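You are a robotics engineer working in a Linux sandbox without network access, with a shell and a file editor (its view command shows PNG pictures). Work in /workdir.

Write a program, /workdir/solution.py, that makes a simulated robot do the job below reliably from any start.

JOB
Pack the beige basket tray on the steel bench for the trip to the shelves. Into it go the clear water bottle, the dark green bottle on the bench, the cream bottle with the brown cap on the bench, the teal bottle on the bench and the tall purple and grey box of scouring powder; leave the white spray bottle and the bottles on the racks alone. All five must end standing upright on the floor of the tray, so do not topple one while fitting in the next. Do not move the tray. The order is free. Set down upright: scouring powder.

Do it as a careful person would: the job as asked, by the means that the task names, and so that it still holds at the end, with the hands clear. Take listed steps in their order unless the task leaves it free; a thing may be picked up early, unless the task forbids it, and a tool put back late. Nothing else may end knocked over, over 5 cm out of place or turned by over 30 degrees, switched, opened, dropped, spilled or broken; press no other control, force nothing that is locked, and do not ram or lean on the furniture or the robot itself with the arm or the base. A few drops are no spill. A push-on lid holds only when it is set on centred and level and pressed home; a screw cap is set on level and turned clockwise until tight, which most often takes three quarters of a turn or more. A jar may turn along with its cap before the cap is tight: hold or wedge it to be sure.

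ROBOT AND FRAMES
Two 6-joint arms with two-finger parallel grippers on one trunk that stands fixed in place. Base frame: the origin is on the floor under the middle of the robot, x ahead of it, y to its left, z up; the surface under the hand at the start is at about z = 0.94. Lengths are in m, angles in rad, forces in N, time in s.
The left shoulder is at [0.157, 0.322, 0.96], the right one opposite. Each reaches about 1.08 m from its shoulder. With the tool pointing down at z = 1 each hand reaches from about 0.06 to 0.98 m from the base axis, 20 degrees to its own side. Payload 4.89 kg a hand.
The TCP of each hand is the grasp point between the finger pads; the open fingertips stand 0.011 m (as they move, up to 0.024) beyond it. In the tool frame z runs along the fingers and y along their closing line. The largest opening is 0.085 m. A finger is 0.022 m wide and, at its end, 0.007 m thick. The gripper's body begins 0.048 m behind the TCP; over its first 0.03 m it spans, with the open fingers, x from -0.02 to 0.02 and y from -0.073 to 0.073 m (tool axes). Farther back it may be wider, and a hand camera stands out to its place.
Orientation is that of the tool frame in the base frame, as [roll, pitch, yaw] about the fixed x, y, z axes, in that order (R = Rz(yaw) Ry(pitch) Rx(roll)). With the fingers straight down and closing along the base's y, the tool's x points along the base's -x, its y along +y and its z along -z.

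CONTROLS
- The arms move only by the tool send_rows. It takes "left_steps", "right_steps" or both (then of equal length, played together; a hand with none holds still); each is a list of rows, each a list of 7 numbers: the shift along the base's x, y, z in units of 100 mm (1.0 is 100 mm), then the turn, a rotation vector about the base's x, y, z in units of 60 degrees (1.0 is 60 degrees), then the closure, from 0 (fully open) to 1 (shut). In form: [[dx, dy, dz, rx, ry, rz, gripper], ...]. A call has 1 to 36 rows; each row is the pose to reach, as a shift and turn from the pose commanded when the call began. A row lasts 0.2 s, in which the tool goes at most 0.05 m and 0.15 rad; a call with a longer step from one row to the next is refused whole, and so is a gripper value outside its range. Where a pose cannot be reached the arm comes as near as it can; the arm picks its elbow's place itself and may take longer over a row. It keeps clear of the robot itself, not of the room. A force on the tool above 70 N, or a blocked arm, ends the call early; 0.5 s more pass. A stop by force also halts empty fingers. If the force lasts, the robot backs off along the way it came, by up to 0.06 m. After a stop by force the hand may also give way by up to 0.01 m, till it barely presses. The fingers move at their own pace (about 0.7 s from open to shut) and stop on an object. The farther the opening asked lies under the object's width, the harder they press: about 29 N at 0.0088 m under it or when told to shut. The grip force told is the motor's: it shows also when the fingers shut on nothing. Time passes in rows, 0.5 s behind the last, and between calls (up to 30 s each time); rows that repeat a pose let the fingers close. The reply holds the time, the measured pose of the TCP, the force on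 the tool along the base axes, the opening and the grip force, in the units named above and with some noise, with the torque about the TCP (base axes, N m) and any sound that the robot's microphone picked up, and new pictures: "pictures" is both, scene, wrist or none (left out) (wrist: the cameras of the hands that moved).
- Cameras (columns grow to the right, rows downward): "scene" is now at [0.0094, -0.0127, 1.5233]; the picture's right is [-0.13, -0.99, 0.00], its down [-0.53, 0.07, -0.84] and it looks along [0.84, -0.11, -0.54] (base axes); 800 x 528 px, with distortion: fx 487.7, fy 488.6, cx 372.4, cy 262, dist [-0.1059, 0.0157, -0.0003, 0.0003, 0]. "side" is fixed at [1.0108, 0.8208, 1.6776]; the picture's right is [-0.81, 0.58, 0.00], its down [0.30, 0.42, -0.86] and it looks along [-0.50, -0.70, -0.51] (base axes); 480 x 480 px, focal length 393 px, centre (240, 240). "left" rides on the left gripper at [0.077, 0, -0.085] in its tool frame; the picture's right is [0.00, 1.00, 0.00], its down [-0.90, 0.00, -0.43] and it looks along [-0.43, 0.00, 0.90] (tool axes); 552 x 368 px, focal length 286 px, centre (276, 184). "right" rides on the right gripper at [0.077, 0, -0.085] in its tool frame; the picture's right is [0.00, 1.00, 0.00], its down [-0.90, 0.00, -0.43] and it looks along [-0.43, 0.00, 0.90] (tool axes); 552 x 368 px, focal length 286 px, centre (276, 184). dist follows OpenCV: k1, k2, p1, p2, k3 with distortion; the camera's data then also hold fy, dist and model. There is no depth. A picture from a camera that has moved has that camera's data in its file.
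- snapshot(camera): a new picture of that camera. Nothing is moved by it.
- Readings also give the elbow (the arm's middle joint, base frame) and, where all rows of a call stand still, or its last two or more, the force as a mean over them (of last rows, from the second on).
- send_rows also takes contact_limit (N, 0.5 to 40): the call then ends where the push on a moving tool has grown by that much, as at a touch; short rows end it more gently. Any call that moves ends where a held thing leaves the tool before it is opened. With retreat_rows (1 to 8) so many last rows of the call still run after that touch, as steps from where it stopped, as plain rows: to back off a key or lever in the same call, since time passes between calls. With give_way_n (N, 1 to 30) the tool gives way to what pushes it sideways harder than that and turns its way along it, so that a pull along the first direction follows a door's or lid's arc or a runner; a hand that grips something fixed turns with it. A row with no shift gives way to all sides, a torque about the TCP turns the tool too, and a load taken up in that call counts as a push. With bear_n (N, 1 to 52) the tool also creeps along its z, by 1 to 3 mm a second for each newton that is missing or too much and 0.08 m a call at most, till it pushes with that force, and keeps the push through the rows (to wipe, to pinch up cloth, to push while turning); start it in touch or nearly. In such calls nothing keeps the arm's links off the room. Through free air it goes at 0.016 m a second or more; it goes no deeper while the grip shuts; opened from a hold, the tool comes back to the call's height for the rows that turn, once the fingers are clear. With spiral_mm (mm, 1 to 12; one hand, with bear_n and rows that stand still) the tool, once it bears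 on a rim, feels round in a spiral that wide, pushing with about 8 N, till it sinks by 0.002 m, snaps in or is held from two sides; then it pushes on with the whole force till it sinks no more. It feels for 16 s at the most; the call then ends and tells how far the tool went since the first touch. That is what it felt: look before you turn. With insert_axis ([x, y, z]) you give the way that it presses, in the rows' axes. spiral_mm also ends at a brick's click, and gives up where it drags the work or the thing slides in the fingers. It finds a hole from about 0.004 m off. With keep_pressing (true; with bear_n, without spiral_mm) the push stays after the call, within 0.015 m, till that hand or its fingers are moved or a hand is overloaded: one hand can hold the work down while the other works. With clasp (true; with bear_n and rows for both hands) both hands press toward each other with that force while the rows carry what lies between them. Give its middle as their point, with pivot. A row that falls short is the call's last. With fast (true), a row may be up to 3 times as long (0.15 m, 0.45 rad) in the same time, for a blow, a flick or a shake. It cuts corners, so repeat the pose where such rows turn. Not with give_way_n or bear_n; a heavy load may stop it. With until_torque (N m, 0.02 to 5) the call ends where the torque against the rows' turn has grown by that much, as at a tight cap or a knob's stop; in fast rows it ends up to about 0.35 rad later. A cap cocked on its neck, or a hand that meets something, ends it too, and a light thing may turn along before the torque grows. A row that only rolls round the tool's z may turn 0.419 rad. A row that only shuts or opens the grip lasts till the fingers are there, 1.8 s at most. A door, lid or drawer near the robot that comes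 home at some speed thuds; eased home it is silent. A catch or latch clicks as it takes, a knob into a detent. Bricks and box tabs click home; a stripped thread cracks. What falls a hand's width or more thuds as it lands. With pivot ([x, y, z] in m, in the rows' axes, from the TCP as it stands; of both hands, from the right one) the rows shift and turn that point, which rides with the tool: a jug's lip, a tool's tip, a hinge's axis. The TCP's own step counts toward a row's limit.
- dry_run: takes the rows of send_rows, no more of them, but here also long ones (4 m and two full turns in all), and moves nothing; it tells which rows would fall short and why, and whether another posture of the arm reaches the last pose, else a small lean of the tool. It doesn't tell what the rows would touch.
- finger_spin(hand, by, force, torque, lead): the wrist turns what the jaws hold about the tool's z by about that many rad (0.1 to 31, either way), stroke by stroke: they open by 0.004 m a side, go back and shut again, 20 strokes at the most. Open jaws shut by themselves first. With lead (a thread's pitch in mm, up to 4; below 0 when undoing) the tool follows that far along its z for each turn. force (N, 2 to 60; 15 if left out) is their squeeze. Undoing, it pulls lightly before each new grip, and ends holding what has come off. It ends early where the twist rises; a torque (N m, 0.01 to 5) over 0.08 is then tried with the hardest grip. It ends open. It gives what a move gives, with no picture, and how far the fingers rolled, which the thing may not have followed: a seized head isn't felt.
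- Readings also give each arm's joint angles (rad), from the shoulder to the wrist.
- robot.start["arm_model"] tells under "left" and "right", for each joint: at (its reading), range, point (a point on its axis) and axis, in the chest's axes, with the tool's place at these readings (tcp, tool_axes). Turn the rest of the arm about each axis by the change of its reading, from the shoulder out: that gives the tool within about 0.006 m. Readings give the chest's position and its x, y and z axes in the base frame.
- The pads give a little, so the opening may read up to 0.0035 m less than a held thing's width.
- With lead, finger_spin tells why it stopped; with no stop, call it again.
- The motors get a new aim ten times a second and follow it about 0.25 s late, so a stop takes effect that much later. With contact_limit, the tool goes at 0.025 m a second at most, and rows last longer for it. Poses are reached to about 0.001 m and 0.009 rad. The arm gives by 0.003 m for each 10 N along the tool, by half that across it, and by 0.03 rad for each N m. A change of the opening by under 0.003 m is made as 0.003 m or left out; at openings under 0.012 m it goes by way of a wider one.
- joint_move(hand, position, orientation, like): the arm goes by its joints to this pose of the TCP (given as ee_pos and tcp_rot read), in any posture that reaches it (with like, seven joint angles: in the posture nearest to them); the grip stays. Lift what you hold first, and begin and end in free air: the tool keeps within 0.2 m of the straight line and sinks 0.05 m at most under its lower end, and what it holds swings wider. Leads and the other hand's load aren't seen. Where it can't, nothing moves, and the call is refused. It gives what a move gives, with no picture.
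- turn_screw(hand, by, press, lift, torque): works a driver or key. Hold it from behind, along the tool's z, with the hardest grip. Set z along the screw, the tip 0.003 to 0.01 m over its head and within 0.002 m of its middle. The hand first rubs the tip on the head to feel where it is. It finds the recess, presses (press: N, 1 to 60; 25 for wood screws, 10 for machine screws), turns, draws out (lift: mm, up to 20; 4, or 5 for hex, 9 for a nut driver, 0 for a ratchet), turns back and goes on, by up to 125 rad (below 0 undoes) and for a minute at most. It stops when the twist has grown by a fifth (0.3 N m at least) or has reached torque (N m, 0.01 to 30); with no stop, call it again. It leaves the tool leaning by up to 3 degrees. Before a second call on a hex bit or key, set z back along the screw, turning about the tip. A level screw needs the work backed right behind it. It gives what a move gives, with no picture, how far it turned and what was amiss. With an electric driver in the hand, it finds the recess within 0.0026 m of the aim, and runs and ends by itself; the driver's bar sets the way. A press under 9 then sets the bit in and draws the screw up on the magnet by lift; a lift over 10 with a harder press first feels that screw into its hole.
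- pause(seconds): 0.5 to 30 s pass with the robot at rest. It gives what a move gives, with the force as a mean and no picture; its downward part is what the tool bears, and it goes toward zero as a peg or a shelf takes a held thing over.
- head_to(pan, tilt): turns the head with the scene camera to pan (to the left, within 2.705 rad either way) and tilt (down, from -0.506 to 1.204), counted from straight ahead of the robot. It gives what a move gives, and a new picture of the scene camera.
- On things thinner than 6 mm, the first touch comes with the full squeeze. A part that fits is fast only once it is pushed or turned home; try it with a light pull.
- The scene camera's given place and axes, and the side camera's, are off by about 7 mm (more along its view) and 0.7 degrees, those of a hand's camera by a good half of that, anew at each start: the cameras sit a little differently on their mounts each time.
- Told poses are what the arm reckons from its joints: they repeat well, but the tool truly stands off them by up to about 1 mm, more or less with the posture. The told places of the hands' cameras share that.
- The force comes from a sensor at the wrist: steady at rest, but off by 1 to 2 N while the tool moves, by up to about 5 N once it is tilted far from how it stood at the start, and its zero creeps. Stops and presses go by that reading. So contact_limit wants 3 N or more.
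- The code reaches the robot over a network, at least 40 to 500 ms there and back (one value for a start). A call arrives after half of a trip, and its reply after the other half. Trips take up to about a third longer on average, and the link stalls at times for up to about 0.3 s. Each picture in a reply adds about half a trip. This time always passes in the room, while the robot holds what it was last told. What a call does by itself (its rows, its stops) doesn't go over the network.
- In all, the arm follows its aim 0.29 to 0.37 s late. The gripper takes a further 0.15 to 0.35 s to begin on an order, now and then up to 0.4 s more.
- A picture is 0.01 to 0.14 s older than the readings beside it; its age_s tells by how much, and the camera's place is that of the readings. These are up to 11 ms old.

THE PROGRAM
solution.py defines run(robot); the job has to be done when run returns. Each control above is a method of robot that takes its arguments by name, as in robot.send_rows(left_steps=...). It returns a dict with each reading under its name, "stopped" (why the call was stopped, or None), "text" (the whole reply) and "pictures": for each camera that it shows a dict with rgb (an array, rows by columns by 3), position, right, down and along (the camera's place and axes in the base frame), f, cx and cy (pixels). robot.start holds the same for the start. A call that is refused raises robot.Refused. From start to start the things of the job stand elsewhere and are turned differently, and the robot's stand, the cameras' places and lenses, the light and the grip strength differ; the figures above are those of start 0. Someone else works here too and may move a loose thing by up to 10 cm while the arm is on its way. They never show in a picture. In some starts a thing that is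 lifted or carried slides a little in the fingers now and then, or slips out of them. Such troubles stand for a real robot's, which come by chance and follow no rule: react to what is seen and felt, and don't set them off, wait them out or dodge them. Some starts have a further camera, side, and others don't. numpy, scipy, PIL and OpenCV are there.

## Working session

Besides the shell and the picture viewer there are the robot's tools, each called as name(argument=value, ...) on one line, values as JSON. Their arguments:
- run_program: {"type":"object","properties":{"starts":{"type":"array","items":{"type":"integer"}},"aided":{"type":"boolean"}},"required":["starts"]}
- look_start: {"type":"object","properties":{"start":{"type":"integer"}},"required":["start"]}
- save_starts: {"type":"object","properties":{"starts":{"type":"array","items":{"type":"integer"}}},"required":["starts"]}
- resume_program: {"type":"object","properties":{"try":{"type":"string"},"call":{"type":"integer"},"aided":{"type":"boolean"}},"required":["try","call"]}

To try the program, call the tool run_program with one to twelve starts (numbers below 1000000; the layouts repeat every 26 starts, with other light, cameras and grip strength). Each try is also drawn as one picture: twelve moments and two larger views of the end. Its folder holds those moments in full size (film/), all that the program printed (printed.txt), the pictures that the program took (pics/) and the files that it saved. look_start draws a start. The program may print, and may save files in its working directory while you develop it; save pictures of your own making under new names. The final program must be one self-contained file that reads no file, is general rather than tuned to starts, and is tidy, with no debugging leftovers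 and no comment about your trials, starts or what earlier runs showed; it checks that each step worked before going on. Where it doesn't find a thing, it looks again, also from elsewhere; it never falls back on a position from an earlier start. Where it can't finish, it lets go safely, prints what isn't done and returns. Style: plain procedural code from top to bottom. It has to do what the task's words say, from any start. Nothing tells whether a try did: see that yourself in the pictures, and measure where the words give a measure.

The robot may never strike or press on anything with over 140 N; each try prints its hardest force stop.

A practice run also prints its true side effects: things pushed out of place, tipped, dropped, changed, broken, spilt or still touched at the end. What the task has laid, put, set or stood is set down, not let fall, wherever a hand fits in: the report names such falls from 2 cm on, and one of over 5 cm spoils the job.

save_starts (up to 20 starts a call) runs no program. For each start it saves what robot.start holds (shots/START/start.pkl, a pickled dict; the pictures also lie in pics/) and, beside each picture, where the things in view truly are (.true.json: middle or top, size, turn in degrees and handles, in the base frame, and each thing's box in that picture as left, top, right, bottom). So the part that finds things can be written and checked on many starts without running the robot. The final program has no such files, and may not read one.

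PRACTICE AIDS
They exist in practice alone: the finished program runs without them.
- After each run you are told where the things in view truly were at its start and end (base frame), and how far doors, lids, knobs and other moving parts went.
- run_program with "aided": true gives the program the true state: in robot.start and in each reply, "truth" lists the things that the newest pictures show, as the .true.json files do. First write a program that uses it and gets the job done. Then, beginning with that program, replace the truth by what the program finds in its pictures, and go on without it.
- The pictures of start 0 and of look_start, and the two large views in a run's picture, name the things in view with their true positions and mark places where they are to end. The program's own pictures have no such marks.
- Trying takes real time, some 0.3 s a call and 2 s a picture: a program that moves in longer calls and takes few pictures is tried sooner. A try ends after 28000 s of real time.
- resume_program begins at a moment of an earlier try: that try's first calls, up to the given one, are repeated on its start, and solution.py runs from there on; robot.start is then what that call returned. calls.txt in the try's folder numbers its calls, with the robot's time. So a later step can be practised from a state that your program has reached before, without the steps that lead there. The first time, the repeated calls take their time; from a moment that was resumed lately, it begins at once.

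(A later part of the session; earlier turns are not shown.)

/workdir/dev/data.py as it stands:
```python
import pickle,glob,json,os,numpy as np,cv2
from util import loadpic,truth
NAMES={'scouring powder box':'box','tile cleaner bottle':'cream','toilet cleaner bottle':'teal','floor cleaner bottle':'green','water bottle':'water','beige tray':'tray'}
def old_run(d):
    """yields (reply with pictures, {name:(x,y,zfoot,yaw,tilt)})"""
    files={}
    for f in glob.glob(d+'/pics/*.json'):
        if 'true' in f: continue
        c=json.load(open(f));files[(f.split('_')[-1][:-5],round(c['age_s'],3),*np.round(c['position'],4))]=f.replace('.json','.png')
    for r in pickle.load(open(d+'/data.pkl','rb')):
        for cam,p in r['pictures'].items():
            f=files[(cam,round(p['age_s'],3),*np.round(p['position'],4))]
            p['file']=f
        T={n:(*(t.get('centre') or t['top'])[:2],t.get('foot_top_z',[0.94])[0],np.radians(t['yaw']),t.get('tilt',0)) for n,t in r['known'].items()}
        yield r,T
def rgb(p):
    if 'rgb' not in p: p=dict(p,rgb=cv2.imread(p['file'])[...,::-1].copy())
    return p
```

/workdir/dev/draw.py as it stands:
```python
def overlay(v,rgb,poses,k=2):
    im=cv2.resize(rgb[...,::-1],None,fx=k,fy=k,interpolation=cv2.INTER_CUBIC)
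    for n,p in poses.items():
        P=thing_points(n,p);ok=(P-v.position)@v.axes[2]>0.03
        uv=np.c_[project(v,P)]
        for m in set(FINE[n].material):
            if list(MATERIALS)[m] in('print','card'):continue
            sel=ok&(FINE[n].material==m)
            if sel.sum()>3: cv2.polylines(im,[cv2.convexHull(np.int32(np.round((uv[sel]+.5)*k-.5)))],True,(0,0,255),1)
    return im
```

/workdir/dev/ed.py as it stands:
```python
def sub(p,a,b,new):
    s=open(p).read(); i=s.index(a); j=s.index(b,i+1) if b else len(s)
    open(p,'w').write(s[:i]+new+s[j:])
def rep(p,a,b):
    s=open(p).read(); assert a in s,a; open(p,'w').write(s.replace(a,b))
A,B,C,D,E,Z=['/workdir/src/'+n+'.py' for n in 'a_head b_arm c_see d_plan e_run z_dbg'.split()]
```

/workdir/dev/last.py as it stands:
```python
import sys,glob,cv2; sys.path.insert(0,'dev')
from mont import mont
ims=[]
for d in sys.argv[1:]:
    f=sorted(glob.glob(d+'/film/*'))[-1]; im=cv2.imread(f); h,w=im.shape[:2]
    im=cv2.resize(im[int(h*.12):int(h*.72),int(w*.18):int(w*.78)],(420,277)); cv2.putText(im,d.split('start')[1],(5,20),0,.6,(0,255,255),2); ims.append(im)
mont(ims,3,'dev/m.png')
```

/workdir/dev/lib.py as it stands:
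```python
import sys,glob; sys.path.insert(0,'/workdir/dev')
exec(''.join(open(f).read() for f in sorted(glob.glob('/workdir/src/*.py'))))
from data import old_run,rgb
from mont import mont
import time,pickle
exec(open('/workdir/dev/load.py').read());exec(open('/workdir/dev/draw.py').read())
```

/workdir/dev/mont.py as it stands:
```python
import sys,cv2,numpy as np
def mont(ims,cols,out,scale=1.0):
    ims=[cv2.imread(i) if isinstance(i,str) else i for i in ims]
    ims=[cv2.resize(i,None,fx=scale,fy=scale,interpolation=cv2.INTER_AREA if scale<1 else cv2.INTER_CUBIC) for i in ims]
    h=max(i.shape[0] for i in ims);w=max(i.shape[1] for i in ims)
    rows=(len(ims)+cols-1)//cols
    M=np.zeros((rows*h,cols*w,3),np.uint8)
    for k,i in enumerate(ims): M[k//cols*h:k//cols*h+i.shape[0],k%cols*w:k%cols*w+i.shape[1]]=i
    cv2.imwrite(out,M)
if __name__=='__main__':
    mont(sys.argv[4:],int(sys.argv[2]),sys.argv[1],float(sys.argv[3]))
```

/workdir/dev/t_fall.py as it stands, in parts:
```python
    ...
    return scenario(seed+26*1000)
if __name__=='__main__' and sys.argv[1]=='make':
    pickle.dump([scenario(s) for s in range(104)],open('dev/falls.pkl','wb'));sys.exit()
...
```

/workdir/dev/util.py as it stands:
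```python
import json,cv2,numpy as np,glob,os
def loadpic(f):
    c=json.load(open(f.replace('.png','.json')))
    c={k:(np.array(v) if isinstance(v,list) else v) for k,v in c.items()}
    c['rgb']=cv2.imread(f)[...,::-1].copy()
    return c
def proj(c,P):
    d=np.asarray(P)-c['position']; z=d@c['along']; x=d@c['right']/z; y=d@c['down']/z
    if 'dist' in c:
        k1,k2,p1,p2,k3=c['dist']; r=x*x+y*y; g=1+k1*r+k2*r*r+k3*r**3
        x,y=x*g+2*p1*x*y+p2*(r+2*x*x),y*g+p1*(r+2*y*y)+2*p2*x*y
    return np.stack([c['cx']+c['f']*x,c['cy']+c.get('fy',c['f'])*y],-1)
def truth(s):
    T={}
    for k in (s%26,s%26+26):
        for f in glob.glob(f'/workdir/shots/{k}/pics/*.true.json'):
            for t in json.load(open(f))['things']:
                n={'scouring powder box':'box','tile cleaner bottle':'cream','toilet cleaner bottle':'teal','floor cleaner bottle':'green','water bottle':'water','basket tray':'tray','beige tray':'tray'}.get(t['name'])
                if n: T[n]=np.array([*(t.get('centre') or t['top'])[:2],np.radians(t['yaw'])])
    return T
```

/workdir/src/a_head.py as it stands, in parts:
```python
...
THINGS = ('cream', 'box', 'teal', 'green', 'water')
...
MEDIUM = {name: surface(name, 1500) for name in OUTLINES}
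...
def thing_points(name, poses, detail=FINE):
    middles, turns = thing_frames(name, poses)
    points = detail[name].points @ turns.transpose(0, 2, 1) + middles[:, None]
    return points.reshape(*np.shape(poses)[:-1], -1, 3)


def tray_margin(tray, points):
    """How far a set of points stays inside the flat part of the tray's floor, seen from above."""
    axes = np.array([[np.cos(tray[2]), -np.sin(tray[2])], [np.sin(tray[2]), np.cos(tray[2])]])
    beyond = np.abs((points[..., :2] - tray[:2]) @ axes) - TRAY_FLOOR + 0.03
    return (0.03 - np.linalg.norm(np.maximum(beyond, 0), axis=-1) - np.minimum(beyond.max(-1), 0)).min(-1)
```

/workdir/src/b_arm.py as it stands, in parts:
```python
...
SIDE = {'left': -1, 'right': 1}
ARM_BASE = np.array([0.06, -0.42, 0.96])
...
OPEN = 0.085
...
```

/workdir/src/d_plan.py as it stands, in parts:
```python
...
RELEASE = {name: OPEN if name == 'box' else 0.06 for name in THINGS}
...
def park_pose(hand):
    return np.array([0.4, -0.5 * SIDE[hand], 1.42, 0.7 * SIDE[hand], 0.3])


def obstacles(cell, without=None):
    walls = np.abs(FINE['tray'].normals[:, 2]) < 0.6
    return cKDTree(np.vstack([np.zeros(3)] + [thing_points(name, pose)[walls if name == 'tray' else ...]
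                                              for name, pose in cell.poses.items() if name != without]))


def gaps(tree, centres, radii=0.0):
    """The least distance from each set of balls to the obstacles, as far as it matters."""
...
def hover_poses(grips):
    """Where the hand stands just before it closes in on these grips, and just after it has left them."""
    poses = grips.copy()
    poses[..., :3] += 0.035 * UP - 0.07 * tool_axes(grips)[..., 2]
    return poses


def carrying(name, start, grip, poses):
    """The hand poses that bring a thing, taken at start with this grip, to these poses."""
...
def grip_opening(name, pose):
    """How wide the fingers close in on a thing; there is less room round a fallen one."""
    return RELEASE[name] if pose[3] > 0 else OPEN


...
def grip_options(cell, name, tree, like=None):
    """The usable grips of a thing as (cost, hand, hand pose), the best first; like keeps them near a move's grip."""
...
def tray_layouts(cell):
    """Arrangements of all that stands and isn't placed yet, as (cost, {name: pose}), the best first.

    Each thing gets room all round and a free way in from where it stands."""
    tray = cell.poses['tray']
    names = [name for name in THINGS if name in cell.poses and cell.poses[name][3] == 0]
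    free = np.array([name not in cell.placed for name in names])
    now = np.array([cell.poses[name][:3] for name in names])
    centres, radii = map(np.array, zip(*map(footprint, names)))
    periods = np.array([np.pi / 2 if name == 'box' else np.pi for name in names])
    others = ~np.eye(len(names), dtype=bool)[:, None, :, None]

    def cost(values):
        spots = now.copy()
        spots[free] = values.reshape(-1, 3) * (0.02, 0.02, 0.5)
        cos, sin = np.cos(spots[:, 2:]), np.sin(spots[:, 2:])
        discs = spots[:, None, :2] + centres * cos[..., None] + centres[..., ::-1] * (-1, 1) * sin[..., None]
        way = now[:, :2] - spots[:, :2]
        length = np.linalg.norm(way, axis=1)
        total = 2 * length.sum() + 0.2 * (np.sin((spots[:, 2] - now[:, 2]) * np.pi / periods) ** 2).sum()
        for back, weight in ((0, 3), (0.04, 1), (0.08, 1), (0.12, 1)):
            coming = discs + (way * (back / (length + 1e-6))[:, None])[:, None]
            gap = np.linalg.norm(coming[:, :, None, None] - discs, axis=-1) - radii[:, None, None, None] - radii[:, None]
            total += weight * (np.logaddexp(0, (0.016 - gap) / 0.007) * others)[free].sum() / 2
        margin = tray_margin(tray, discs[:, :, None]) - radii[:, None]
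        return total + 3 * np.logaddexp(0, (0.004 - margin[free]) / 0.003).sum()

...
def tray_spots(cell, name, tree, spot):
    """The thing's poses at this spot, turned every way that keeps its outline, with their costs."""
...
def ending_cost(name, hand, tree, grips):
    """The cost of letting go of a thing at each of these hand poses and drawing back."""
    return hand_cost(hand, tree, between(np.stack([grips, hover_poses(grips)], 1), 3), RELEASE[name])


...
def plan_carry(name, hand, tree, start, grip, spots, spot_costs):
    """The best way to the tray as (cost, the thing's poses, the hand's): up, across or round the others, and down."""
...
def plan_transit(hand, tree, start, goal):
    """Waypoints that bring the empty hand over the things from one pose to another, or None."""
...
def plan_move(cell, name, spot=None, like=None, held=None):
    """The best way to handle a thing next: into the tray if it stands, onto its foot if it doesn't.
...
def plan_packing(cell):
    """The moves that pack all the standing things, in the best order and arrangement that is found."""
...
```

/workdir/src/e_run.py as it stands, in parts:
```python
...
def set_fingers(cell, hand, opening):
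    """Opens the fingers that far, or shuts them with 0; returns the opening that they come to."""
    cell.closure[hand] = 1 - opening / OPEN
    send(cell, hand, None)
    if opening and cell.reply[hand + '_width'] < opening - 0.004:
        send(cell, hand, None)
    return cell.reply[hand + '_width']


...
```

run_program(starts=[130,131,132,133,134,135,147,152], aided=true)

```text
start 130: the program ran to its end; ended at 167 s after 65 calls; force stops 0; side effects: spare toilet cleaner tipped; spare toilet cleaner was dropped, not set down; picture: runs/017_start130/film.png
truly, at the start (base frame, m): scouring powder box middle [0.866, 0.297, 1.04], turned 0.0 degrees; beige tray top [0.744, -0.136, 0.943], turned 51.0 degrees; tile cleaner bottle middle [0.829, 0.18, 1.051], turned 173.0 degrees; toilet cleaner bottle middle [0.77, -0.48, 1.051], turned 158.0 degrees; floor cleaner bottle middle [0.559, -0.566, 1.051], turned -171.0 degrees; water bottle middle [0.473, 0.282, 1.046], turned 2.0 degrees; bottle cap middle [0.559, -0.566, 1.156], turned -171.0 degrees; lid middle [0.473, 0.282, 1.15], turned 2.0 degrees; bottle cap middle [0.77, -0.48, 1.156], turned 158.0 degrees; basket tray middle [0.744, -0.136, 0.978], turned 51.0 degrees
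truly, at the end (base frame, m): scouring powder box middle [0.756, -0.024, 1.043], turned -39.0 degrees; beige tray top [0.744, -0.136, 0.943], turned 51.0 degrees; tile cleaner bottle middle [0.846, -0.084, 1.054], turned 148.0 degrees; toilet cleaner bottle middle [0.694, -0.178, 0.967], turned -144.0 degrees; floor cleaner bottle middle [0.559, -0.566, 1.051], turned -171.0 degrees; water bottle middle [0.473, 0.282, 1.046], turned 2.0 degrees; bottle cap middle [0.559, -0.566, 1.156], turned -171.0 degrees; lid middle [0.473, 0.282, 1.15], turned 2.0 degrees
truly, parts that move: price checker switch turns from 8 (shut) to -8 (open) degrees: 8 at the start, 8 to 8 on the way, 8 at the end; print key slides from 0 (shut) to 3 (open) mm: -0 at the start, -0 to -0 on the way, -0 at the end; printer switch turns from 8 (shut) to -8 (open) degrees: 8 at the start, 8 to 8 on the way, 8 at the end; printer lid turns from 0 (shut) to 100 (open) degrees: -0 at the start, -0 to -0 on the way, -0 at the end; kitchen scale tare button slides from 0 (shut) to 2 (open) mm: -0 at the start, -0 to -0 on the way, -0 at the end; top drawer unit drawer slides from 0 (shut) to 465 (open) mm: 0 at the start, 0 to 0 on the way, 0 at the end
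Not standing in the tray: teal, green, water
cpu 63s moves 3 slips 0 FOUND:teal

start 131: the program ran to its end; ended at 429 s after 181 calls; force stops 0; side effects: none; picture: runs/017_start131/film.png
truly, at the start (base frame, m): scouring powder box middle [0.74, 0.391, 1.04], turned -65.0 degrees; beige tray top [0.541, -0.099, 0.943], turned -49.0 degrees; tile cleaner bottle middle [0.933, 0.081, 1.051], turned 82.0 degrees; toilet cleaner bottle middle [0.915, -0.434, 1.051], turned -109.0 degrees; floor cleaner bottle middle [0.498, -0.427, 1.051], turned -135.0 degrees; water bottle middle [0.47, 0.336, 1.046], turned -127.0 degrees; lid middle [0.47, 0.336, 1.15], turned -127.0 degrees; bottle cap middle [0.498, -0.427, 1.156], turned -135.0 degrees; basket tray middle [0.541, -0.099, 0.978], turned -49.0 degrees
truly, at the end (base frame, m): scouring powder box middle [0.549, -0.02, 1.043], turned -51.0 degrees; tile cleaner bottle middle [0.648, -0.109, 1.054], turned 135.0 degrees; toilet cleaner bottle middle [0.589, -0.199, 1.054], turned -127.0 degrees; floor cleaner bottle middle [0.502, -0.146, 1.054], turned -118.0 degrees; water bottle middle [0.426, -0.067, 1.049], turned 116.0 degrees; bottle cap middle [0.589, -0.199, 1.159], turned -127.0 degrees
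truly, parts that move: price checker switch turns from 8 (shut) to -8 (open) degrees: 8 at the start, 8 to 8 on the way, 8 at the end; print key slides from 0 (shut) to 3 (open) mm: -0 at the start, -0 to -0 on the way, -0 at the end; kitchen scale tare button slides from 0 (shut) to 2 (open) mm: -0 at the start, -0 to -0 on the way, -0 at the end; top drawer unit drawer slides from 0 (shut) to 465 (open) mm: 0 at the start, 0 to 0 on the way, 0 at the end; printer switch turns from 8 (shut) to -8 (open) degrees: 8 at the start, 8 to 8 on the way, 8 at the end; printer lid turns from 0 (shut) to 100 (open) degrees: -0 at the start, -0 to -0 on the way, -0 at the end
All five things stand upright in the tray.
cpu 120s moves 9 slips 0 FOUND:green FOUND:water

start 132: the program ran to its end; ended at 504 s after 208 calls; force stops 0; side effects: none; picture: runs/017_start132/film.png
truly, at the start (base frame, m): scouring powder box middle [0.831, 0.303, 1.04], turned -114.0 degrees; beige tray top [0.601, 0.0, 0.943], turned -107.0 degrees; tile cleaner bottle middle [0.876, -0.159, 1.051], turned 26.0 degrees; toilet cleaner bottle middle [0.793, -0.357, 1.051], turned -100.0 degrees; floor cleaner bottle middle [0.591, -0.279, 1.051], turned 102.0 degrees; water bottle middle [0.565, 0.36, 1.046], turned -129.0 degrees; bottle cap middle [0.591, -0.279, 1.156], turned 102.0 degrees; lid middle [0.565, 0.36, 1.15], turned -129.0 degrees; basket tray middle [0.601, 0.0, 0.978], turned -107.0 degrees
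truly, at the end (base frame, m): scouring powder box middle [0.686, 0.072, 1.043], turned 160.0 degrees; beige tray top [0.601, 0.0, 0.943], turned -107.0 degrees; tile cleaner bottle middle [0.637, -0.019, 1.054], turned -24.0 degrees; toilet cleaner bottle middle [0.636, -0.114, 1.054], turned -28.0 degrees; floor cleaner bottle middle [0.511, -0.055, 1.054], turned 72.0 degrees; water bottle middle [0.568, 0.109, 1.049], turned -132.0 degrees
truly, parts that move: print key slides from 0 (shut) to 3 (open) mm: -0 at the start, -0 to -0 on the way, -0 at the end; printer switch turns from 8 (shut) to -8 (open) degrees: 8 at the start, 8 to 8 on the way, 8 at the end; price checker switch turns from 8 (shut) to -8 (open) degrees: 8 at the start, 8 to 8 on the way, 8 at the end; printer lid turns from 0 (shut) to 100 (open) degrees: -0 at the start, -0 to -0 on the way, -0 at the end; kitchen scale tare button slides from 0 (shut) to 2 (open) mm: -0 at the start, -0 to -0 on the way, -0 at the end; top drawer unit drawer slides from 0 (shut) to 465 (open) mm: 0 at the start, 0 to 0 on the way, 0 at the end
All five things stand upright in the tray.
cpu 141s moves 11 slips 1 MOVED:green FOUND:teal NUDGED:green MOVED:teal FOUND:green NUDGED:green FOUND:green

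start 133: the program ran to its end; ended at 514 s after 195 calls; force stops 0; side effects: spare toilet cleaner tipped; picture: runs/017_start133/film.png
truly, at the start (base frame, m): scouring powder box middle [0.573, 0.295, 1.04], turned -69.0 degrees; beige tray top [0.65, -0.05, 0.943], turned -90.0 degrees; tile cleaner bottle middle [0.876, -0.189, 1.051], turned 180.0 degrees; toilet cleaner bottle middle [0.902, -0.422, 1.051], turned -144.0 degrees; floor cleaner bottle middle [0.726, -0.321, 1.051], turned 91.0 degrees; water bottle middle [0.462, 0.218, 1.046], turned 162.0 degrees; lid middle [0.462, 0.218, 1.15], turned 162.0 degrees; bottle cap middle [0.726, -0.321, 1.156], turned 91.0 degrees; basket tray middle [0.65, -0.05, 0.978], turned -90.0 degrees; bottle cap middle [0.876, -0.189, 1.156], turned 180.0 degrees; bottle cap middle [0.902, -0.422, 1.156], turned -144.0 degrees
truly, at the end (base frame, m): scouring powder box middle [0.59, -0.004, 1.043], turned -96.0 degrees; beige tray top [0.65, -0.05, 0.943], turned -90.0 degrees; tile cleaner bottle middle [0.702, -0.055, 1.054], turned 152.0 degrees; toilet cleaner bottle middle [0.986, -0.186, 0.993], turned 124.0 degrees; floor cleaner bottle middle [0.61, -0.134, 1.054], turned 112.0 degrees; water bottle middle [0.717, 0.048, 1.049], turned -128.0 degrees
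truly, parts that move: print key slides from 0 (shut) to 3 (open) mm: -0 at the start, -0 to -0 on the way, -0 at the end; printer switch turns from 8 (shut) to -8 (open) degrees: 8 at the start, 8 to 8 on the way, 8 at the end; price checker switch turns from 8 (shut) to -8 (open) degrees: 8 at the start, 8 to 8 on the way, 8 at the end; printer lid turns from 0 (shut) to 100 (open) degrees: -0 at the start, -0 to -0 on the way, -0 at the end; top drawer unit drawer slides from 0 (shut) to 465 (open) mm: 0 at the start, 0 to 0 on the way, 0 at the end; second drawer unit drawer slides from 0 (shut) to 465 (open) mm: 0 at the start, 0 to 0 on the way, 0 at the end
Not standing in the tray: teal
cpu 210s moves 9 slips 2 NUDGED:teal FOUND:teal FOUND:teal FOUND:teal FOUND:water NUDGED:water

start 134: the program ran to its end; ended at 345 s after 142 calls; force stops 0; side effects: spare tile cleaner tipped; spare tile cleaner was dropped, not set down; picture: runs/017_start134/film.png
truly, at the start (base frame, m): scouring powder box middle [0.805, 0.245, 1.04], turned 119.0 degrees; beige tray top [0.65, -0.05, 0.943], turned -90.0 degrees; tile cleaner bottle middle [0.94, -0.22, 1.051], turned 133.0 degrees; toilet cleaner bottle middle [0.759, -0.509, 1.051], turned -12.0 degrees; floor cleaner bottle middle [0.63, -0.529, 1.051], turned 52.0 degrees; water bottle middle [0.69, 0.193, 1.046], turned -83.0 degrees; lid middle [0.69, 0.193, 1.15], turned -83.0 degrees; bottle cap middle [0.63, -0.529, 1.156], turned 52.0 degrees; bottle cap middle [0.759, -0.509, 1.156], turned -12.0 degrees; basket tray middle [0.65, -0.05, 0.978], turned -90.0 degrees
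truly, at the end (base frame, m): scouring powder box middle [0.705, -0.016, 1.043], turned -166.0 degrees; beige tray top [0.648, -0.048, 0.943], turned -91.0 degrees; tile cleaner bottle middle [1.0, -0.095, 0.966], turned 76.0 degrees; toilet cleaner bottle middle [0.713, -0.141, 1.054], turned 135.0 degrees; floor cleaner bottle middle [0.598, -0.133, 1.054], turned 48.0 degrees; water bottle middle [0.592, 0.046, 1.049], turned -86.0 degrees
truly, parts that move: print key slides from 0 (shut) to 3 (open) mm: -0 at the start, -0 to -0 on the way, -0 at the end; printer switch turns from 8 (shut) to -8 (open) degrees: 8 at the start, 8 to 8 on the way, 8 at the end; price checker switch turns from 8 (shut) to -8 (open) degrees: 8 at the start, 8 to 8 on the way, 8 at the end; printer lid turns from 0 (shut) to 100 (open) degrees: -0 at the start, -0 to -0 on the way, -0 at the end; top drawer unit drawer slides from 0 (shut) to 465 (open) mm: 0 at the start, 0 to 0 on the way, 0 at the end
Not standing in the tray: cream
cpu 95s moves 7 slips 0 FOUND:cream FOUND:teal

start 135: the program ran to its end; ended at 295 s after 108 calls; force stops 0; side effects: spare toilet cleaner was dropped, not set down; picture: runs/017_start135/film.png
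truly, at the start (base frame, m): scouring powder box middle [0.902, 0.24, 1.04], turned -165.0 degrees; beige tray top [0.578, 0.073, 0.943], turned -78.0 degrees; tile cleaner bottle middle [0.929, -0.06, 1.051], turned -134.0 degrees; toilet cleaner bottle middle [0.918, -0.381, 1.051], turned 51.0 degrees; floor cleaner bottle middle [0.595, -0.448, 1.051], turned -27.0 degrees; water bottle middle [0.607, 0.398, 1.046], turned -117.0 degrees; lid middle [0.607, 0.398, 1.15], turned -117.0 degrees; bottle cap middle [0.595, -0.448, 1.156], turned -27.0 degrees; basket tray middle [0.578, 0.073, 0.978], turned -78.0 degrees
truly, at the end (base frame, m): scouring powder box middle [0.618, 0.166, 1.043], turned 100.0 degrees; beige tray top [0.578, 0.073, 0.943], turned -78.0 degrees; tile cleaner bottle middle [0.629, 0.093, 1.055], turned 174.0 degrees; toilet cleaner bottle middle [0.647, 0.02, 1.043], turned 31.0 degrees; floor cleaner bottle middle [0.552, -0.023, 1.054], turned -22.0 degrees; water bottle middle [0.489, 0.154, 1.049], turned -121.0 degrees; lid middle [0.489, 0.154, 1.153], turned -121.0 degrees
truly, parts that move: print key slides from 0 (shut) to 3 (open) mm: -0 at the start, -0 to -0 on the way, -0 at the end; printer switch turns from 8 (shut) to -8 (open) degrees: 8 at the start, 8 to 8 on the way, 8 at the end; price checker switch turns from 8 (shut) to -8 (open) degrees: 8 at the start, 8 to 8 on the way, 8 at the end; printer lid turns from 0 (shut) to 100 (open) degrees: -0 at the start, -0 to -0 on the way, -0 at the end; kitchen scale tare button slides from 0 (shut) to 2 (open) mm: -0 at the start, -0 to -0 on the way, -0 at the end; top drawer unit drawer slides from 0 (shut) to 465 (open) mm: 0 at the start, 0 to 0 on the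 way, 0 at the end
Not standing in the tray: teal
cpu 86s moves 5 slips 0 NUDGED:box MOVED:cream FOUND:teal

start 147: the program ran to its end; ended at 274 s after 112 calls; force stops 0; side effects: spare toilet cleaner tipped; picture: runs/017_start147/film.png
truly, at the start (base frame, m): scouring powder box middle [0.952, 0.285, 1.04], turned 107.0 degrees; beige tray top [0.623, -0.053, 0.943], turned 178.0 degrees; tile cleaner bottle middle [0.932, -0.113, 1.051], turned 12.0 degrees; toilet cleaner bottle middle [0.908, -0.344, 1.051], turned 137.0 degrees; floor cleaner bottle middle [0.492, -0.5, 1.051], turned -49.0 degrees; water bottle middle [0.572, 0.487, 1.046], turned 118.0 degrees; lid middle [0.572, 0.487, 1.15], turned 118.0 degrees; bottle cap middle [0.492, -0.5, 1.156], turned -49.0 degrees; basket tray middle [0.623, -0.053, 0.978], turned 178.0 degrees; bottle cap middle [0.908, -0.344, 1.156], turned 137.0 degrees
truly, at the end (base frame, m): scouring powder box middle [0.637, 0.007, 1.043], turned 85.0 degrees; beige tray top [0.623, -0.053, 0.943], turned 178.0 degrees; tile cleaner bottle middle [0.728, -0.072, 1.054], turned 86.0 degrees; toilet cleaner bottle middle [0.697, -0.262, 0.964], turned 99.0 degrees; floor cleaner bottle middle [0.547, -0.116, 1.054], turned -31.0 degrees; water bottle middle [0.525, 0.016, 1.049], turned 115.0 degrees
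truly, parts that move: print key slides from 0 (shut) to 3 (open) mm: -0 at the start, -0 to -0 on the way, -0 at the end; printer switch turns from 8 (shut) to -8 (open) degrees: 8 at the start, 8 to 8 on the way, 8 at the end; price checker switch turns from 8 (shut) to -8 (open) degrees: 8 at the start, 8 to 8 on the way, 8 at the end; printer lid turns from 0 (shut) to 100 (open) degrees: -0 at the start, -0 to -0 on the way, -0 at the end; kitchen scale tare button slides from 0 (shut) to 2 (open) mm: -0 at the start, -0 to -0 on the way, -0 at the end; top drawer unit drawer slides from 0 (shut) to 465 (open) mm: 0 at the start, 0 to 0 on the way, 0 at the end
Not standing in the tray: teal
cpu 84s moves 5 slips 0 FOUND:teal

start 152: the program ran to its end; ended at 225 s after 87 calls; force stops 0; side effects: spare toilet cleaner tipped; spare tile cleaner tipped; spare toilet cleaner was dropped, not set down; spare tile cleaner was dropped, not set down; picture: runs/017_start152/film.png
truly, at the start (base frame, m): scouring powder box middle [0.877, 0.283, 1.04], turned -85.0 degrees; beige tray top [0.606, 0.006, 0.943], turned 7.0 degrees; tile cleaner bottle middle [0.952, 0.051, 1.051], turned 180.0 degrees; toilet cleaner bottle middle [0.812, -0.499, 1.051], turned -64.0 degrees; floor cleaner bottle middle [0.666, -0.488, 1.051], turned -62.0 degrees; water bottle middle [0.737, 0.365, 1.046], turned -60.0 degrees; bottle cap middle [0.666, -0.488, 1.156], turned -62.0 degrees; basket tray middle [0.606, 0.006, 0.978], turned 7.0 degrees; bottle cap middle [0.812, -0.499, 1.156], turned -64.0 degrees; lid middle [0.737, 0.365, 1.15], turned -60.0 degrees
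truly, at the end (base frame, m): scouring powder box middle [0.686, 0.075, 1.043], turned -87.0 degrees; beige tray top [0.606, 0.006, 0.943], turned 7.0 degrees; tile cleaner bottle middle [0.984, -0.082, 0.966], turned 69.0 degrees; toilet cleaner bottle middle [0.575, 0.03, 0.967], turned 54.0 degrees; floor cleaner bottle middle [0.666, -0.488, 1.051], turned -62.0 degrees; water bottle middle [0.517, -0.071, 1.049], turned -81.0 degrees; bottle cap middle [0.666, -0.488, 1.156], turned -62.0 degrees
truly, parts that move: price checker switch turns from 8 (shut) to -8 (open) degrees: 8 at the start, 8 to 8 on the way, 8 at the end; print key slides from 0 (shut) to 3 (open) mm: -0 at the start, -0 to -0 on the way, -0 at the end; printer switch turns from 8 (shut) to -8 (open) degrees: 8 at the start, 8 to 8 on the way, 8 at the end; kitchen scale tare button slides from 0 (shut) to 2 (open) mm: -0 at the start, -0 to -0 on the way, -0 at the end; top drawer unit drawer slides from 0 (shut) to 465 (open) mm: 0 at the start, 0 to 0 on the way, 0 at the end
Not standing in the tray: cream, teal, green
cpu 80s moves 4 slips 0 FOUND:cream FOUND:teal NUDGED:box
```

```bash
cd /workdir; for s in 130 133 134 135 147 152; do echo "== $s"; grep "^MOVE\|handled\|DROP\|FOUND\|MOVED\|LOST\|left the tool" runs/017_start$s/log.txt | cut -c1-140; done; python3 dev/last.py runs/017_start{130,133,134,135,147,152}
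```

```text
== 130
MOVE cream right c3.2 [0.823 0.177 1.162 0.664 0.9  ] [ 0.852 -0.082 -0.641  0.     0.     0.003] 0.9
  handled cream True
MOVE box left c4.7 [ 0.864  0.298  1.117 -0.002  0.3  ] [ 0.755 -0.023  0.891  0.     0.     0.003] 0.3
  handled box True
MOVE teal right c2.8 [ 0.77  -0.475  1.165 -1.081  0.3  ] [ 0.794 -0.178  1.447  0.     0.     0.003] 0.3
DROP teal rim
  handled teal False
   FOUND teal [ 0.695 -0.175  3.921  1.572  2.215  0.   ]
== 133
MOVE cream right c1.8 [ 0.869 -0.19   1.164  0.277  0.5  ] [ 0.705 -0.055 -0.403  0.     0.     0.003] 0.5
  handled cream True
MOVE box left c1.5 [0.573 0.295 1.107 0.336 0.   ] [ 0.591 -0.002 -0.094  0.     0.     0.003] 0.0
  handled box True
MOVE teal right c2.4 [ 0.9   -0.422  1.164 -0.003  0.5  ] [ 0.708 -0.151 -0.32   0.     0.     0.003] 0.5
    t=154.1 right n=13 [ 0.9   -0.422  1.226] [  0   0 -43  -1   1] w=0.0 F=[0.0, -0.4, -0.3] STOP stopped in row 8 (right hand): the held t
  handled teal False
   FOUND teal [ 0.897 -0.42   0.645  0.     0.     0.   ]
MOVE teal right c2.4 [ 0.892 -0.42   1.164  0.     0.5  ] [ 0.708 -0.15  -0.325  0.     0.     0.003] 0.5
    t=192.7 right n=13 [ 0.9   -0.421  1.223] [  0   0 -46   0   1] w=0.0 F=[0.3, 0.1, -1.1] STOP stopped in row 8 (right hand): the held th
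  handled teal False
   FOUND teal [ 0.897 -0.422  0.63   0.     0.     0.   ]
MOVE teal right c2.4 [ 0.892 -0.422  1.164 -0.002  0.5  ] [ 0.708 -0.151 -0.318  0.     0.     0.003] 0.5
DROP teal rim
  handled teal False
MOVE green right c1.1 [ 0.721 -0.321  1.165  0.148  0.3  ] [ 0.609 -0.134  1.973  0.     0.     0.003] 0.3
  handled green True
   FOUND teal [ 0.984 -0.185  3.021  1.452  0.108  0.   ]
MOVE water left c1.4 [ 0.46   0.219  1.156 -0.466  0.3  ] [0.721 0.051 0.118 0.    0.    0.003] 0.3
DROP water tilt
  handled water False
   FOUND water [0.759 0.285 5.398 1.565 6.005 0.   ]
MOVE water left c2.6 [ 0.851  0.259  0.982 -0.278  0.12 ] [0.648 0.317 5.848 0.    6.455 0.   ] 1.24
  handled water True
MOVE water left c1.2 [ 0.649  0.313  1.156 -0.18   0.3  ] [0.72  0.05  5.563 0.    6.452 0.003] 0.3
  handled water True
== 134
MOVE cream right c2.0 [ 0.937 -0.22   1.163  0.224  0.7  ] [ 0.705 -0.059  2.807  0.     0.     0.003] 0.7
DROP cream rim
  handled cream False
   FOUND cream [ 1.001 -0.094  7.604  1.612  6.046  0.   ]
MOVE box left c3.9 [ 0.808  0.246  1.114 -1.035  0.2  ] [ 0.709 -0.016  1.809  0.     0.     0.003] 0.2
  handled box True
MOVE teal right c1.2 [ 0.758 -0.508  1.165 -0.126  0.3  ] [ 0.706 -0.145 -0.351  0.     0.     0.003] 0.3
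DROP teal tilt
  handled teal False
   FOUND teal [ 0.864 -0.403  6.547  1.606  5.033  0.   ]
MOVE green right c1.2 [ 0.629 -0.528  1.165 -0.187  0.3  ] [ 0.599 -0.132  0.835  0.     0.     0.003] 0.3
  handled green True
MOVE teal right c6.3 [ 0.896 -0.501  0.971 -1.25   0.24 ] [ 0.828 -0.294  7.447  0.     5.933  0.   ] 0.95
  handled teal True
MOVE teal right c1.7 [ 0.829 -0.293  1.165 -0.339  0.4  ] [ 0.715 -0.138  8.607  0.     5.902  0.003] 0.4
  handled teal True
MOVE water left c0.8 [ 0.689  0.195  1.156 -0.343  0.3  ] [ 0.592  0.046 -0.243  0.     0.     0.003] 0.3
  handled water True
== 135
MOVE cream right c3.4 [ 0.919 -0.063  1.163  0.394  0.8  ] [ 0.629  0.069 -0.139  0.     0.     0.003] 0.8
  handled cream True
MOVE box left c4.8 [0.896 0.238 1.121 0.289 0.5  ] [0.62  0.172 0.174 0.    0.    0.003] 0.5
  handled box True
MOVE teal right c2.7 [ 0.91  -0.38   1.164  0.046  0.6  ] [ 0.65  -0.022  0.183  0.     0.     0.003] 0.6
DROP teal rim
  handled teal False
   MOVED cream [0.631 0.11  0.697 0.    0.    0.   ]
   FOUND teal [0.651 0.02  3.777 0.6   2.175 0.   ]
MOVE green right c1.6 [ 0.59  -0.449  1.165 -0.054  0.3  ] [ 0.549 -0.025 -0.408  0.     0.     0.003] 0.3
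  handled green True
MOVE water left c1.3 [ 0.602  0.396  1.156 -0.044  0.3  ] [ 0.49   0.154 -0.068  0.     0.     0.003] 0.3
  handled water True
== 147
MOVE cream right c3.2 [ 0.921 -0.116  1.163  0.339  0.7  ] [ 0.727 -0.071  1.506  0.     0.     0.003] 0.7
  handled cream True
MOVE box left c4.7 [0.946 0.282 1.123 0.28  0.6  ] [0.639 0.005 1.483 0.    0.    0.003] 0.6
  handled box True
MOVE teal right c1.5 [ 0.897 -0.344  1.164  0.091  0.5  ] [ 0.623 -0.122  2.608  0.     0.     0.003] 0.5
DROP teal tilt
  handled teal False
   FOUND teal [ 0.693 -0.263  1.765  1.622  0.153  0.   ]
MOVE green right c1.1 [ 0.487 -0.499  1.165 -0.182  0.3  ] [ 0.546 -0.115  2.599  0.     0.     0.003] 0.3
  handled green True
MOVE water left c1.4 [0.568 0.485 1.156 0.128 0.3  ] [0.525 0.016 0.673 0.    0.    0.003] 0.3
  handled water True
== 152
MOVE cream left c4.1 [ 0.943  0.054  1.162 -0.393  0.9  ] [ 0.707 -0.04  -0.827  0.     0.     0.003] 0.9
DROP cream rim
  handled cream False
   FOUND cream [ 0.981 -0.081  7.451  1.594  5.909  0.   ]
MOVE box left c2.8 [0.875 0.283 1.117 0.06  0.3  ] [0.682 0.07  1.658 0.    0.    0.003] 0.3
  handled box True
MOVE teal right c1.5 [ 0.806 -0.498  1.165 -0.104  0.3  ] [ 0.691 -0.051  3.074  0.     0.     0.003] 0.3
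DROP teal rim
  handled teal False
   FOUND teal [0.576 0.032 4.206 1.574 2.55  0.   ]
MOVE water left c1.3 [ 0.733  0.365  1.156 -0.081  0.3  ] [ 0.52  -0.069 -1.011  0.     0.     0.003] 0.3
  handled water True
```

View /workdir/dev/m.png

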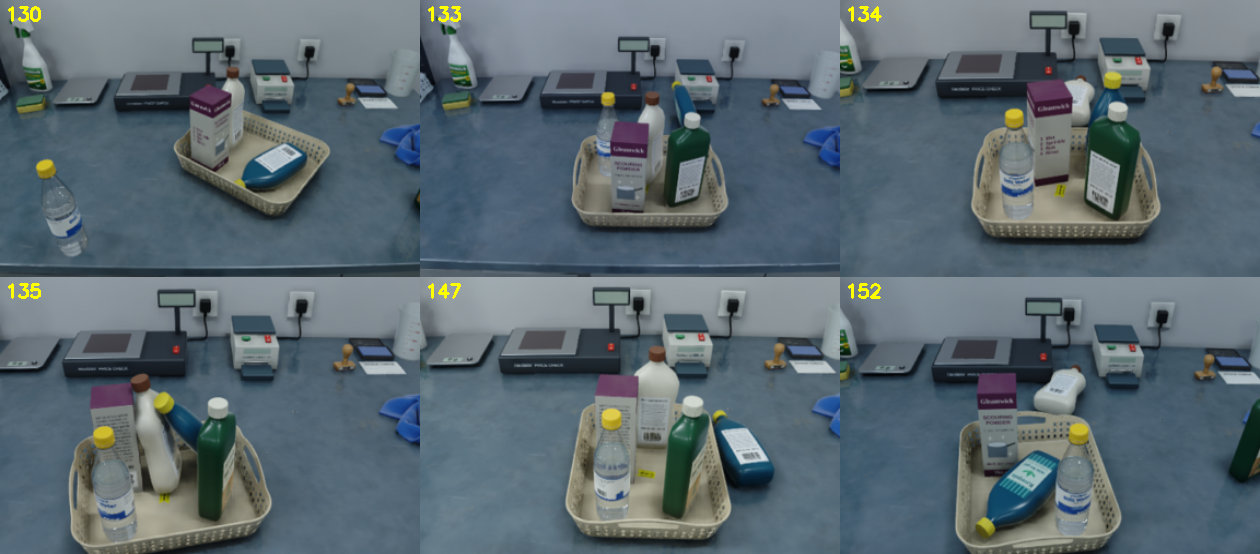

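```bash
cd /workdir && export OMP_NUM_THREADS=1 OPENBLAS_NUM_THREADS=1 && cat > dev/t_stuck.py <<'E'
exec(open('dev/lib.py').read())
# planner on the first moment at which a thing was believed fallen
import os
if not os.path.exists('dev/stuck.pkl'):
    S=[]
    for d in sorted(glob.glob('runs/017_*')):
        done=set()
        for r in pickle.load(open(d+'/data.pkl','rb')):
            if 'cell' in r:
                for n,p in r['cell']['poses'].items():
                    if p[3]>0 and n not in done: done.add(n);S.append((d[-3:],SimpleNamespace(poses=r['cell']['poses'],failures=[],placed=set()),n))
    pickle.dump(S,open('dev/stuck.pkl','wb'))
for op in (0.06,0.048):
    grip_opening=lambda name,pose:OPEN if name=='box' or pose[3]==0 else op
    print(op,[(d,n,len(grip_options(c,n,obstacles(c,n))),round(plan_move(c,n).cost,1)) for d,c,n in pickle.load(open('dev/stuck.pkl','rb'))])
    S=pickle.load(open('dev/falls.pkl','rb'))
    print([i for i in (1,6,11,12,14,15,21,27,30,31,34,35,36,38,42,43,54,56,57,62,63,69,79,81,95,97,101) if np.isfinite(plan_move(*S[i]).cost)])
E
cat > dev/t_rand.py <<'E'
exec(open('dev/lib.py').read())
from util import truth
T=[truth(s) for s in range(26)]
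if len(sys.argv)==1:
    for n in T[0]: v=np.array([t[n] for t in T]);print(n,v.min(0).round(2),v.max(0).round(2))
    sys.exit()
for s in range(int(sys.argv[1]),int(sys.argv[2])):
    rng=np.random.default_rng(s);cell=SimpleNamespace(poses={},failures=[],placed=set())
    while len(cell.poses)<6:
        cell.poses={}
        for n in ('tray',)+THINGS:
            v=np.array([t[n] for t in T])
            for _ in range(30):
                p=np.r_[rng.uniform(v.min(0)[:2]-0.01,v.max(0)[:2]+0.02),rng.uniform(0,7),0,0,0]
                P=thing_points(n,p,MEDIUM)
                if n=='tray' and P[:,0].min()>0.35 or n!='tray' and gaps(obstacles(cell),P)>0.025 and tray_margin(cell.poses['tray'],p[None,None,:])<0: cell.poses[n]=p;break
            else: break
    t0=time.time();txt='';P=plan_packing(cell)
    for p in P:
        cell.poses[p.name]=p.path[-1];tr2=plan_transit(p.hand,obstacles(cell),hover_poses(p.hands[-1]),park_pose(p.hand))
        txt+=f" {p.name[:2]}{p.hand[0].upper()}{p.cost:.0f}{'HI' if p.path[1,5]>.2 else ''}{'NOTR' if tr2 is None else ''}"
    if len(P)<5 or 'NOTR' in txt or max(p.cost for p in P)>10: print(s,f'{time.time()-t0:.0f}s',txt,'FAIL' if len(P)<5 else '',{n:p[:3].round(2).tolist() for n,p in cell.poses.items() if n not in [m.name for m in P]},flush=True)
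print('done')
E
python3 dev/t_rand.py; (timeout 560 python3 dev/t_stuck.py > /tmp/a.txt 2>&1 & timeout 560 python3 dev/t_rand.py 0 70 > /tmp/b.txt 2>&1; wait); cat /tmp/a.txt /tmp/b.txt
```

```text
box [ 0.53  0.18 -2.98] [0.95 0.48 2.29]
tray [ 0.49 -0.18 -3.05] [0.75 0.14 3.11]
cream [ 0.78 -0.23 -2.97] [0.99 0.18 3.14]
teal [ 0.47 -0.6  -2.97] [ 0.92 -0.2   2.76]
green [ 0.42 -0.57 -2.98] [ 0.73 -0.27  2.91]
water [ 0.41  0.11 -3.05] [0.74 0.5  3.12]
0.06 [('130', 'teal', 0, inf), ('131', 'green', 19, np.float64(2.1)), ('131', 'water', 7, np.float64(2.9)), ('132', 'green', 26, np.float64(3.7)), ('132', 'teal', 27, np.float64(5.7)), ('133', 'teal', 0, inf), ('133', 'water', 7, np.float64(2.6)), ('134', 'cream', 0, inf), ('134', 'teal', 0, inf), ('135', 'teal', 0, inf), ('147', 'teal', 0, inf), ('152', 'cream', 0, inf), ('152', 'teal', 0, inf)]
[]
0.048 [('130', 'teal', 0, inf), ('131', 'green', 19, np.float64(2.2)), ('131', 'water', 7, np.float64(2.9)), ('132', 'green', 26, np.float64(3.8)), ('132', 'teal', 27, np.float64(5.8)), ('133', 'teal', 0, inf), ('133', 'water', 7, np.float64(2.7)), ('134', 'cream', 0, inf), ('134', 'teal', 0, inf), ('135', 'teal', 0, inf), ('147', 'teal', 1, np.float64(21.9)), ('152', 'cream', 0, inf), ('152', 'teal', 12, np.float64(35.4))]
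[]
44 19s  boL5 teR1 grR2 waL1 FAIL {'tray': [0.76, -0.13, 6.0], 'cream': [0.92, 0.18, 2.88]}
53 16s  boL5 teR1 grR2 waL2 FAIL {'tray': [0.75, -0.15, 4.67], 'cream': [0.96, 0.07, 6.99]}
done
```

```bash
cd /workdir && export OMP_NUM_THREADS=1 OPENBLAS_NUM_THREADS=1 && cat > dev/t_rand2.py <<'E'
src=open('dev/t_rand.py').read()
exec(src[:src.index("if len(sys.argv)==1")])
body=src[src.index("    rng=np.random"):src.index("    t0=time")]
exec("def layout(s):\n"+body+"    return cell")
if __name__=='__main__':
  for s in map(int,sys.argv[1:]):
    cell=layout(s);print({n:p[:3].round(2).tolist() for n,p in cell.poses.items()})
    tree=obstacles(cell,'cream');O=grip_options(cell,'cream',tree);print(len(O),[(round(c,1),h,g[3:].round(2).tolist()) for c,h,g in O[:6]])
    for c,L in tray_layouts(cell)[:3]:
        spots,sc=tray_spots(cell,'cream',tree,L['cream']);print(round(c,1),L['cream'].round(2),sc.round(1))
        for c,h,g in O[:6]:
            e=ending_cost('cream',h,tree,carrying('cream',cell.poses['cream'],g,spots));print('   ',h,e.round(1),plan_carry('cream',h,tree,cell.poses['cream'],g,spots,sc)[0],plan_transit(h,tree,park_pose(h),hover_poses(g)) is not None)
E
python3 dev/t_rand2.py 44 53
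```

```text
{'tray': [0.76, -0.13, 6.0], 'cream': [0.92, 0.18, 2.88], 'box': [0.94, 0.47, 5.01], 'teal': [0.47, -0.27, 6.31], 'green': [0.59, -0.51, 1.27], 'water': [0.7, 0.14, 3.82]}
43 [(np.float64(0.3), 'left', [-0.27, 0.6]), (np.float64(0.3), 'left', [-0.27, 0.7]), (np.float64(0.4), 'left', [-0.02, 0.7]), (np.float64(0.4), 'left', [-0.02, 0.6]), (np.float64(0.5), 'left', [-0.52, 0.7]), (np.float64(0.5), 'left', [-0.52, 0.6])]
10.4 [ 0.88 -0.12  1.28] [0.7 0.7 0.7 0.7 0.7 0.7 0.7]
    left [inf inf inf inf inf inf inf] inf True
    left [inf inf inf inf inf inf inf] inf True
    left [inf inf inf inf inf inf inf] inf True
    left [inf inf inf inf inf inf inf] inf True
    left [inf inf inf inf inf inf inf] inf True
    left [inf inf inf inf inf inf inf] inf True
10.7 [ 0.88 -0.12  1.28] [0.7 0.7 0.7 0.7 0.7 0.7 0.7]
    left [inf inf inf inf inf inf inf] inf True
    left [inf inf inf inf inf inf inf] inf True
    left [inf inf inf inf inf inf inf] inf True
    left [inf inf inf inf inf inf inf] inf True
    left [inf inf inf inf inf inf inf] inf True
    left [inf inf inf inf inf inf inf] inf True
10.8 [ 0.88 -0.12  1.3 ] [0.7 0.7 0.7 0.7 0.7 0.7 0.7]
    left [inf inf inf inf inf inf inf] inf True
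    left [inf inf inf inf inf inf inf] inf True
    left [inf inf inf inf inf inf inf] inf True
    left [inf inf inf inf inf inf inf] inf True
    left [inf inf inf inf inf inf inf] inf True
    left [inf inf inf inf inf inf inf] inf True
{'tray': [0.75, -0.15, 4.67], 'cream': [0.96, 0.07, 6.99], 'box': [0.87, 0.27, 2.11], 'teal': [0.5, -0.27, 2.62], 'green': [0.44, -0.57, 4.82], 'water': [0.72, 0.44, 3.52]}
19 [(np.float64(0.9), 'left', [-0.37, 0.9]), (np.float64(1.0), 'left', [-0.12, 0.9]), (np.float64(1.0), 'left', [-0.37, 1.0]), (np.float64(1.1), 'left', [-0.12, 1.0]), (np.float64(1.1), 'left', [-0.62, 0.9]), (np.float64(1.3), 'left', [-0.62, 1.0])]
10.1 [ 0.82 -0.24  1.4 ] [0.5 0.6 0.5 0.6 0.5 0.6 0.5]
    left [inf inf inf inf inf inf inf] inf True
    left [inf inf inf inf inf inf inf] inf True
    left [inf inf inf inf inf inf inf] inf True
    left [inf inf inf inf inf inf inf] inf True
    left [inf inf inf inf inf inf inf] inf True
    left [inf inf inf inf inf inf inf] inf True
10.1 [ 0.82 -0.24  1.38] [0.6 0.6 0.6 0.6 0.6 0.6 0.6]
    left [inf inf inf inf inf inf inf] inf True
    left [inf inf inf inf inf inf inf] inf True
    left [inf inf inf inf inf inf inf] inf True
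    left [inf inf inf inf inf inf inf] inf True
    left [inf inf inf inf inf inf inf] inf True
    left [inf inf inf inf inf inf inf] inf True
10.1 [ 0.82 -0.24  1.4 ] [0.5 0.6 0.5 0.6 0.5 0.6 0.5]
    left [inf inf inf inf inf inf inf] inf True
    left [inf inf inf inf inf inf inf] inf True
    left [inf inf inf inf inf inf inf] inf True
    left [inf inf inf inf inf inf inf] inf True
    left [inf inf inf inf inf inf inf] inf True
    left [inf inf inf inf inf inf inf] inf True
```

```bash
cd /workdir && export OMP_NUM_THREADS=1 OPENBLAS_NUM_THREADS=1 && python3 - <<'E'
exec(open('dev/ed.py').read())
rep(D,"""    others = ~np.eye(len(names), dtype=bool)[:, None, :, None]
""","""    others = ~np.eye(len(names), dtype=bool)[:, None, :, None]
    bases = ARM_BASE[:2] * [(1, side) for side in SIDE.values()]
    too_far = np.maximum(np.linalg.norm(now[:, None, :2] - bases, axis=-1) - 0.97, 0)
""")
rep(D,"""        margin = tray_margin(tray, discs[:, :, None]) - radii[:, None]
""","""        reach = (np.linalg.norm(spots[:, None, :2] - bases, axis=-1) + 20 * (too_far - too_far.min(1, keepdims=True))).min(1)
        total += np.logaddexp(0, (reach[free] - 0.94) / 0.012).sum()
        margin = tray_margin(tray, discs[:, :, None]) - radii[:, None]
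""")
rep(D,"Each thing gets room all round and a free way in from where it stands.","Each thing gets room all round, a free way in, and a spot in reach of an arm that can fetch it.")
rep(D,"    return RELEASE[name] if pose[3] > 0 else OPEN","    return 0.05 if pose[3] > 0 and name != 'box' else OPEN")
E
(timeout 570 python3 dev/t_rand.py 40 130 > /tmp/a.txt 2>&1 & timeout 570 python3 dev/t_rand.py 130 220 > /tmp/b.txt 2>&1; wait); cat /tmp/a.txt /tmp/b.txt
```

```text
44 22s  crL6 teR2 grR1 waL1 FAIL {'tray': [0.76, -0.13, 6.0], 'box': [0.94, 0.47, 5.01]}
99 15s  boL1 teR1 grR1 waL1 FAIL {'tray': [0.63, 0.0, 3.58], 'cream': [1.0, 0.03, 3.98]}
102 25s  teR4 grR3 waL1 crL6 boL13  {'tray': [0.56, 0.05, 3.25]}
```

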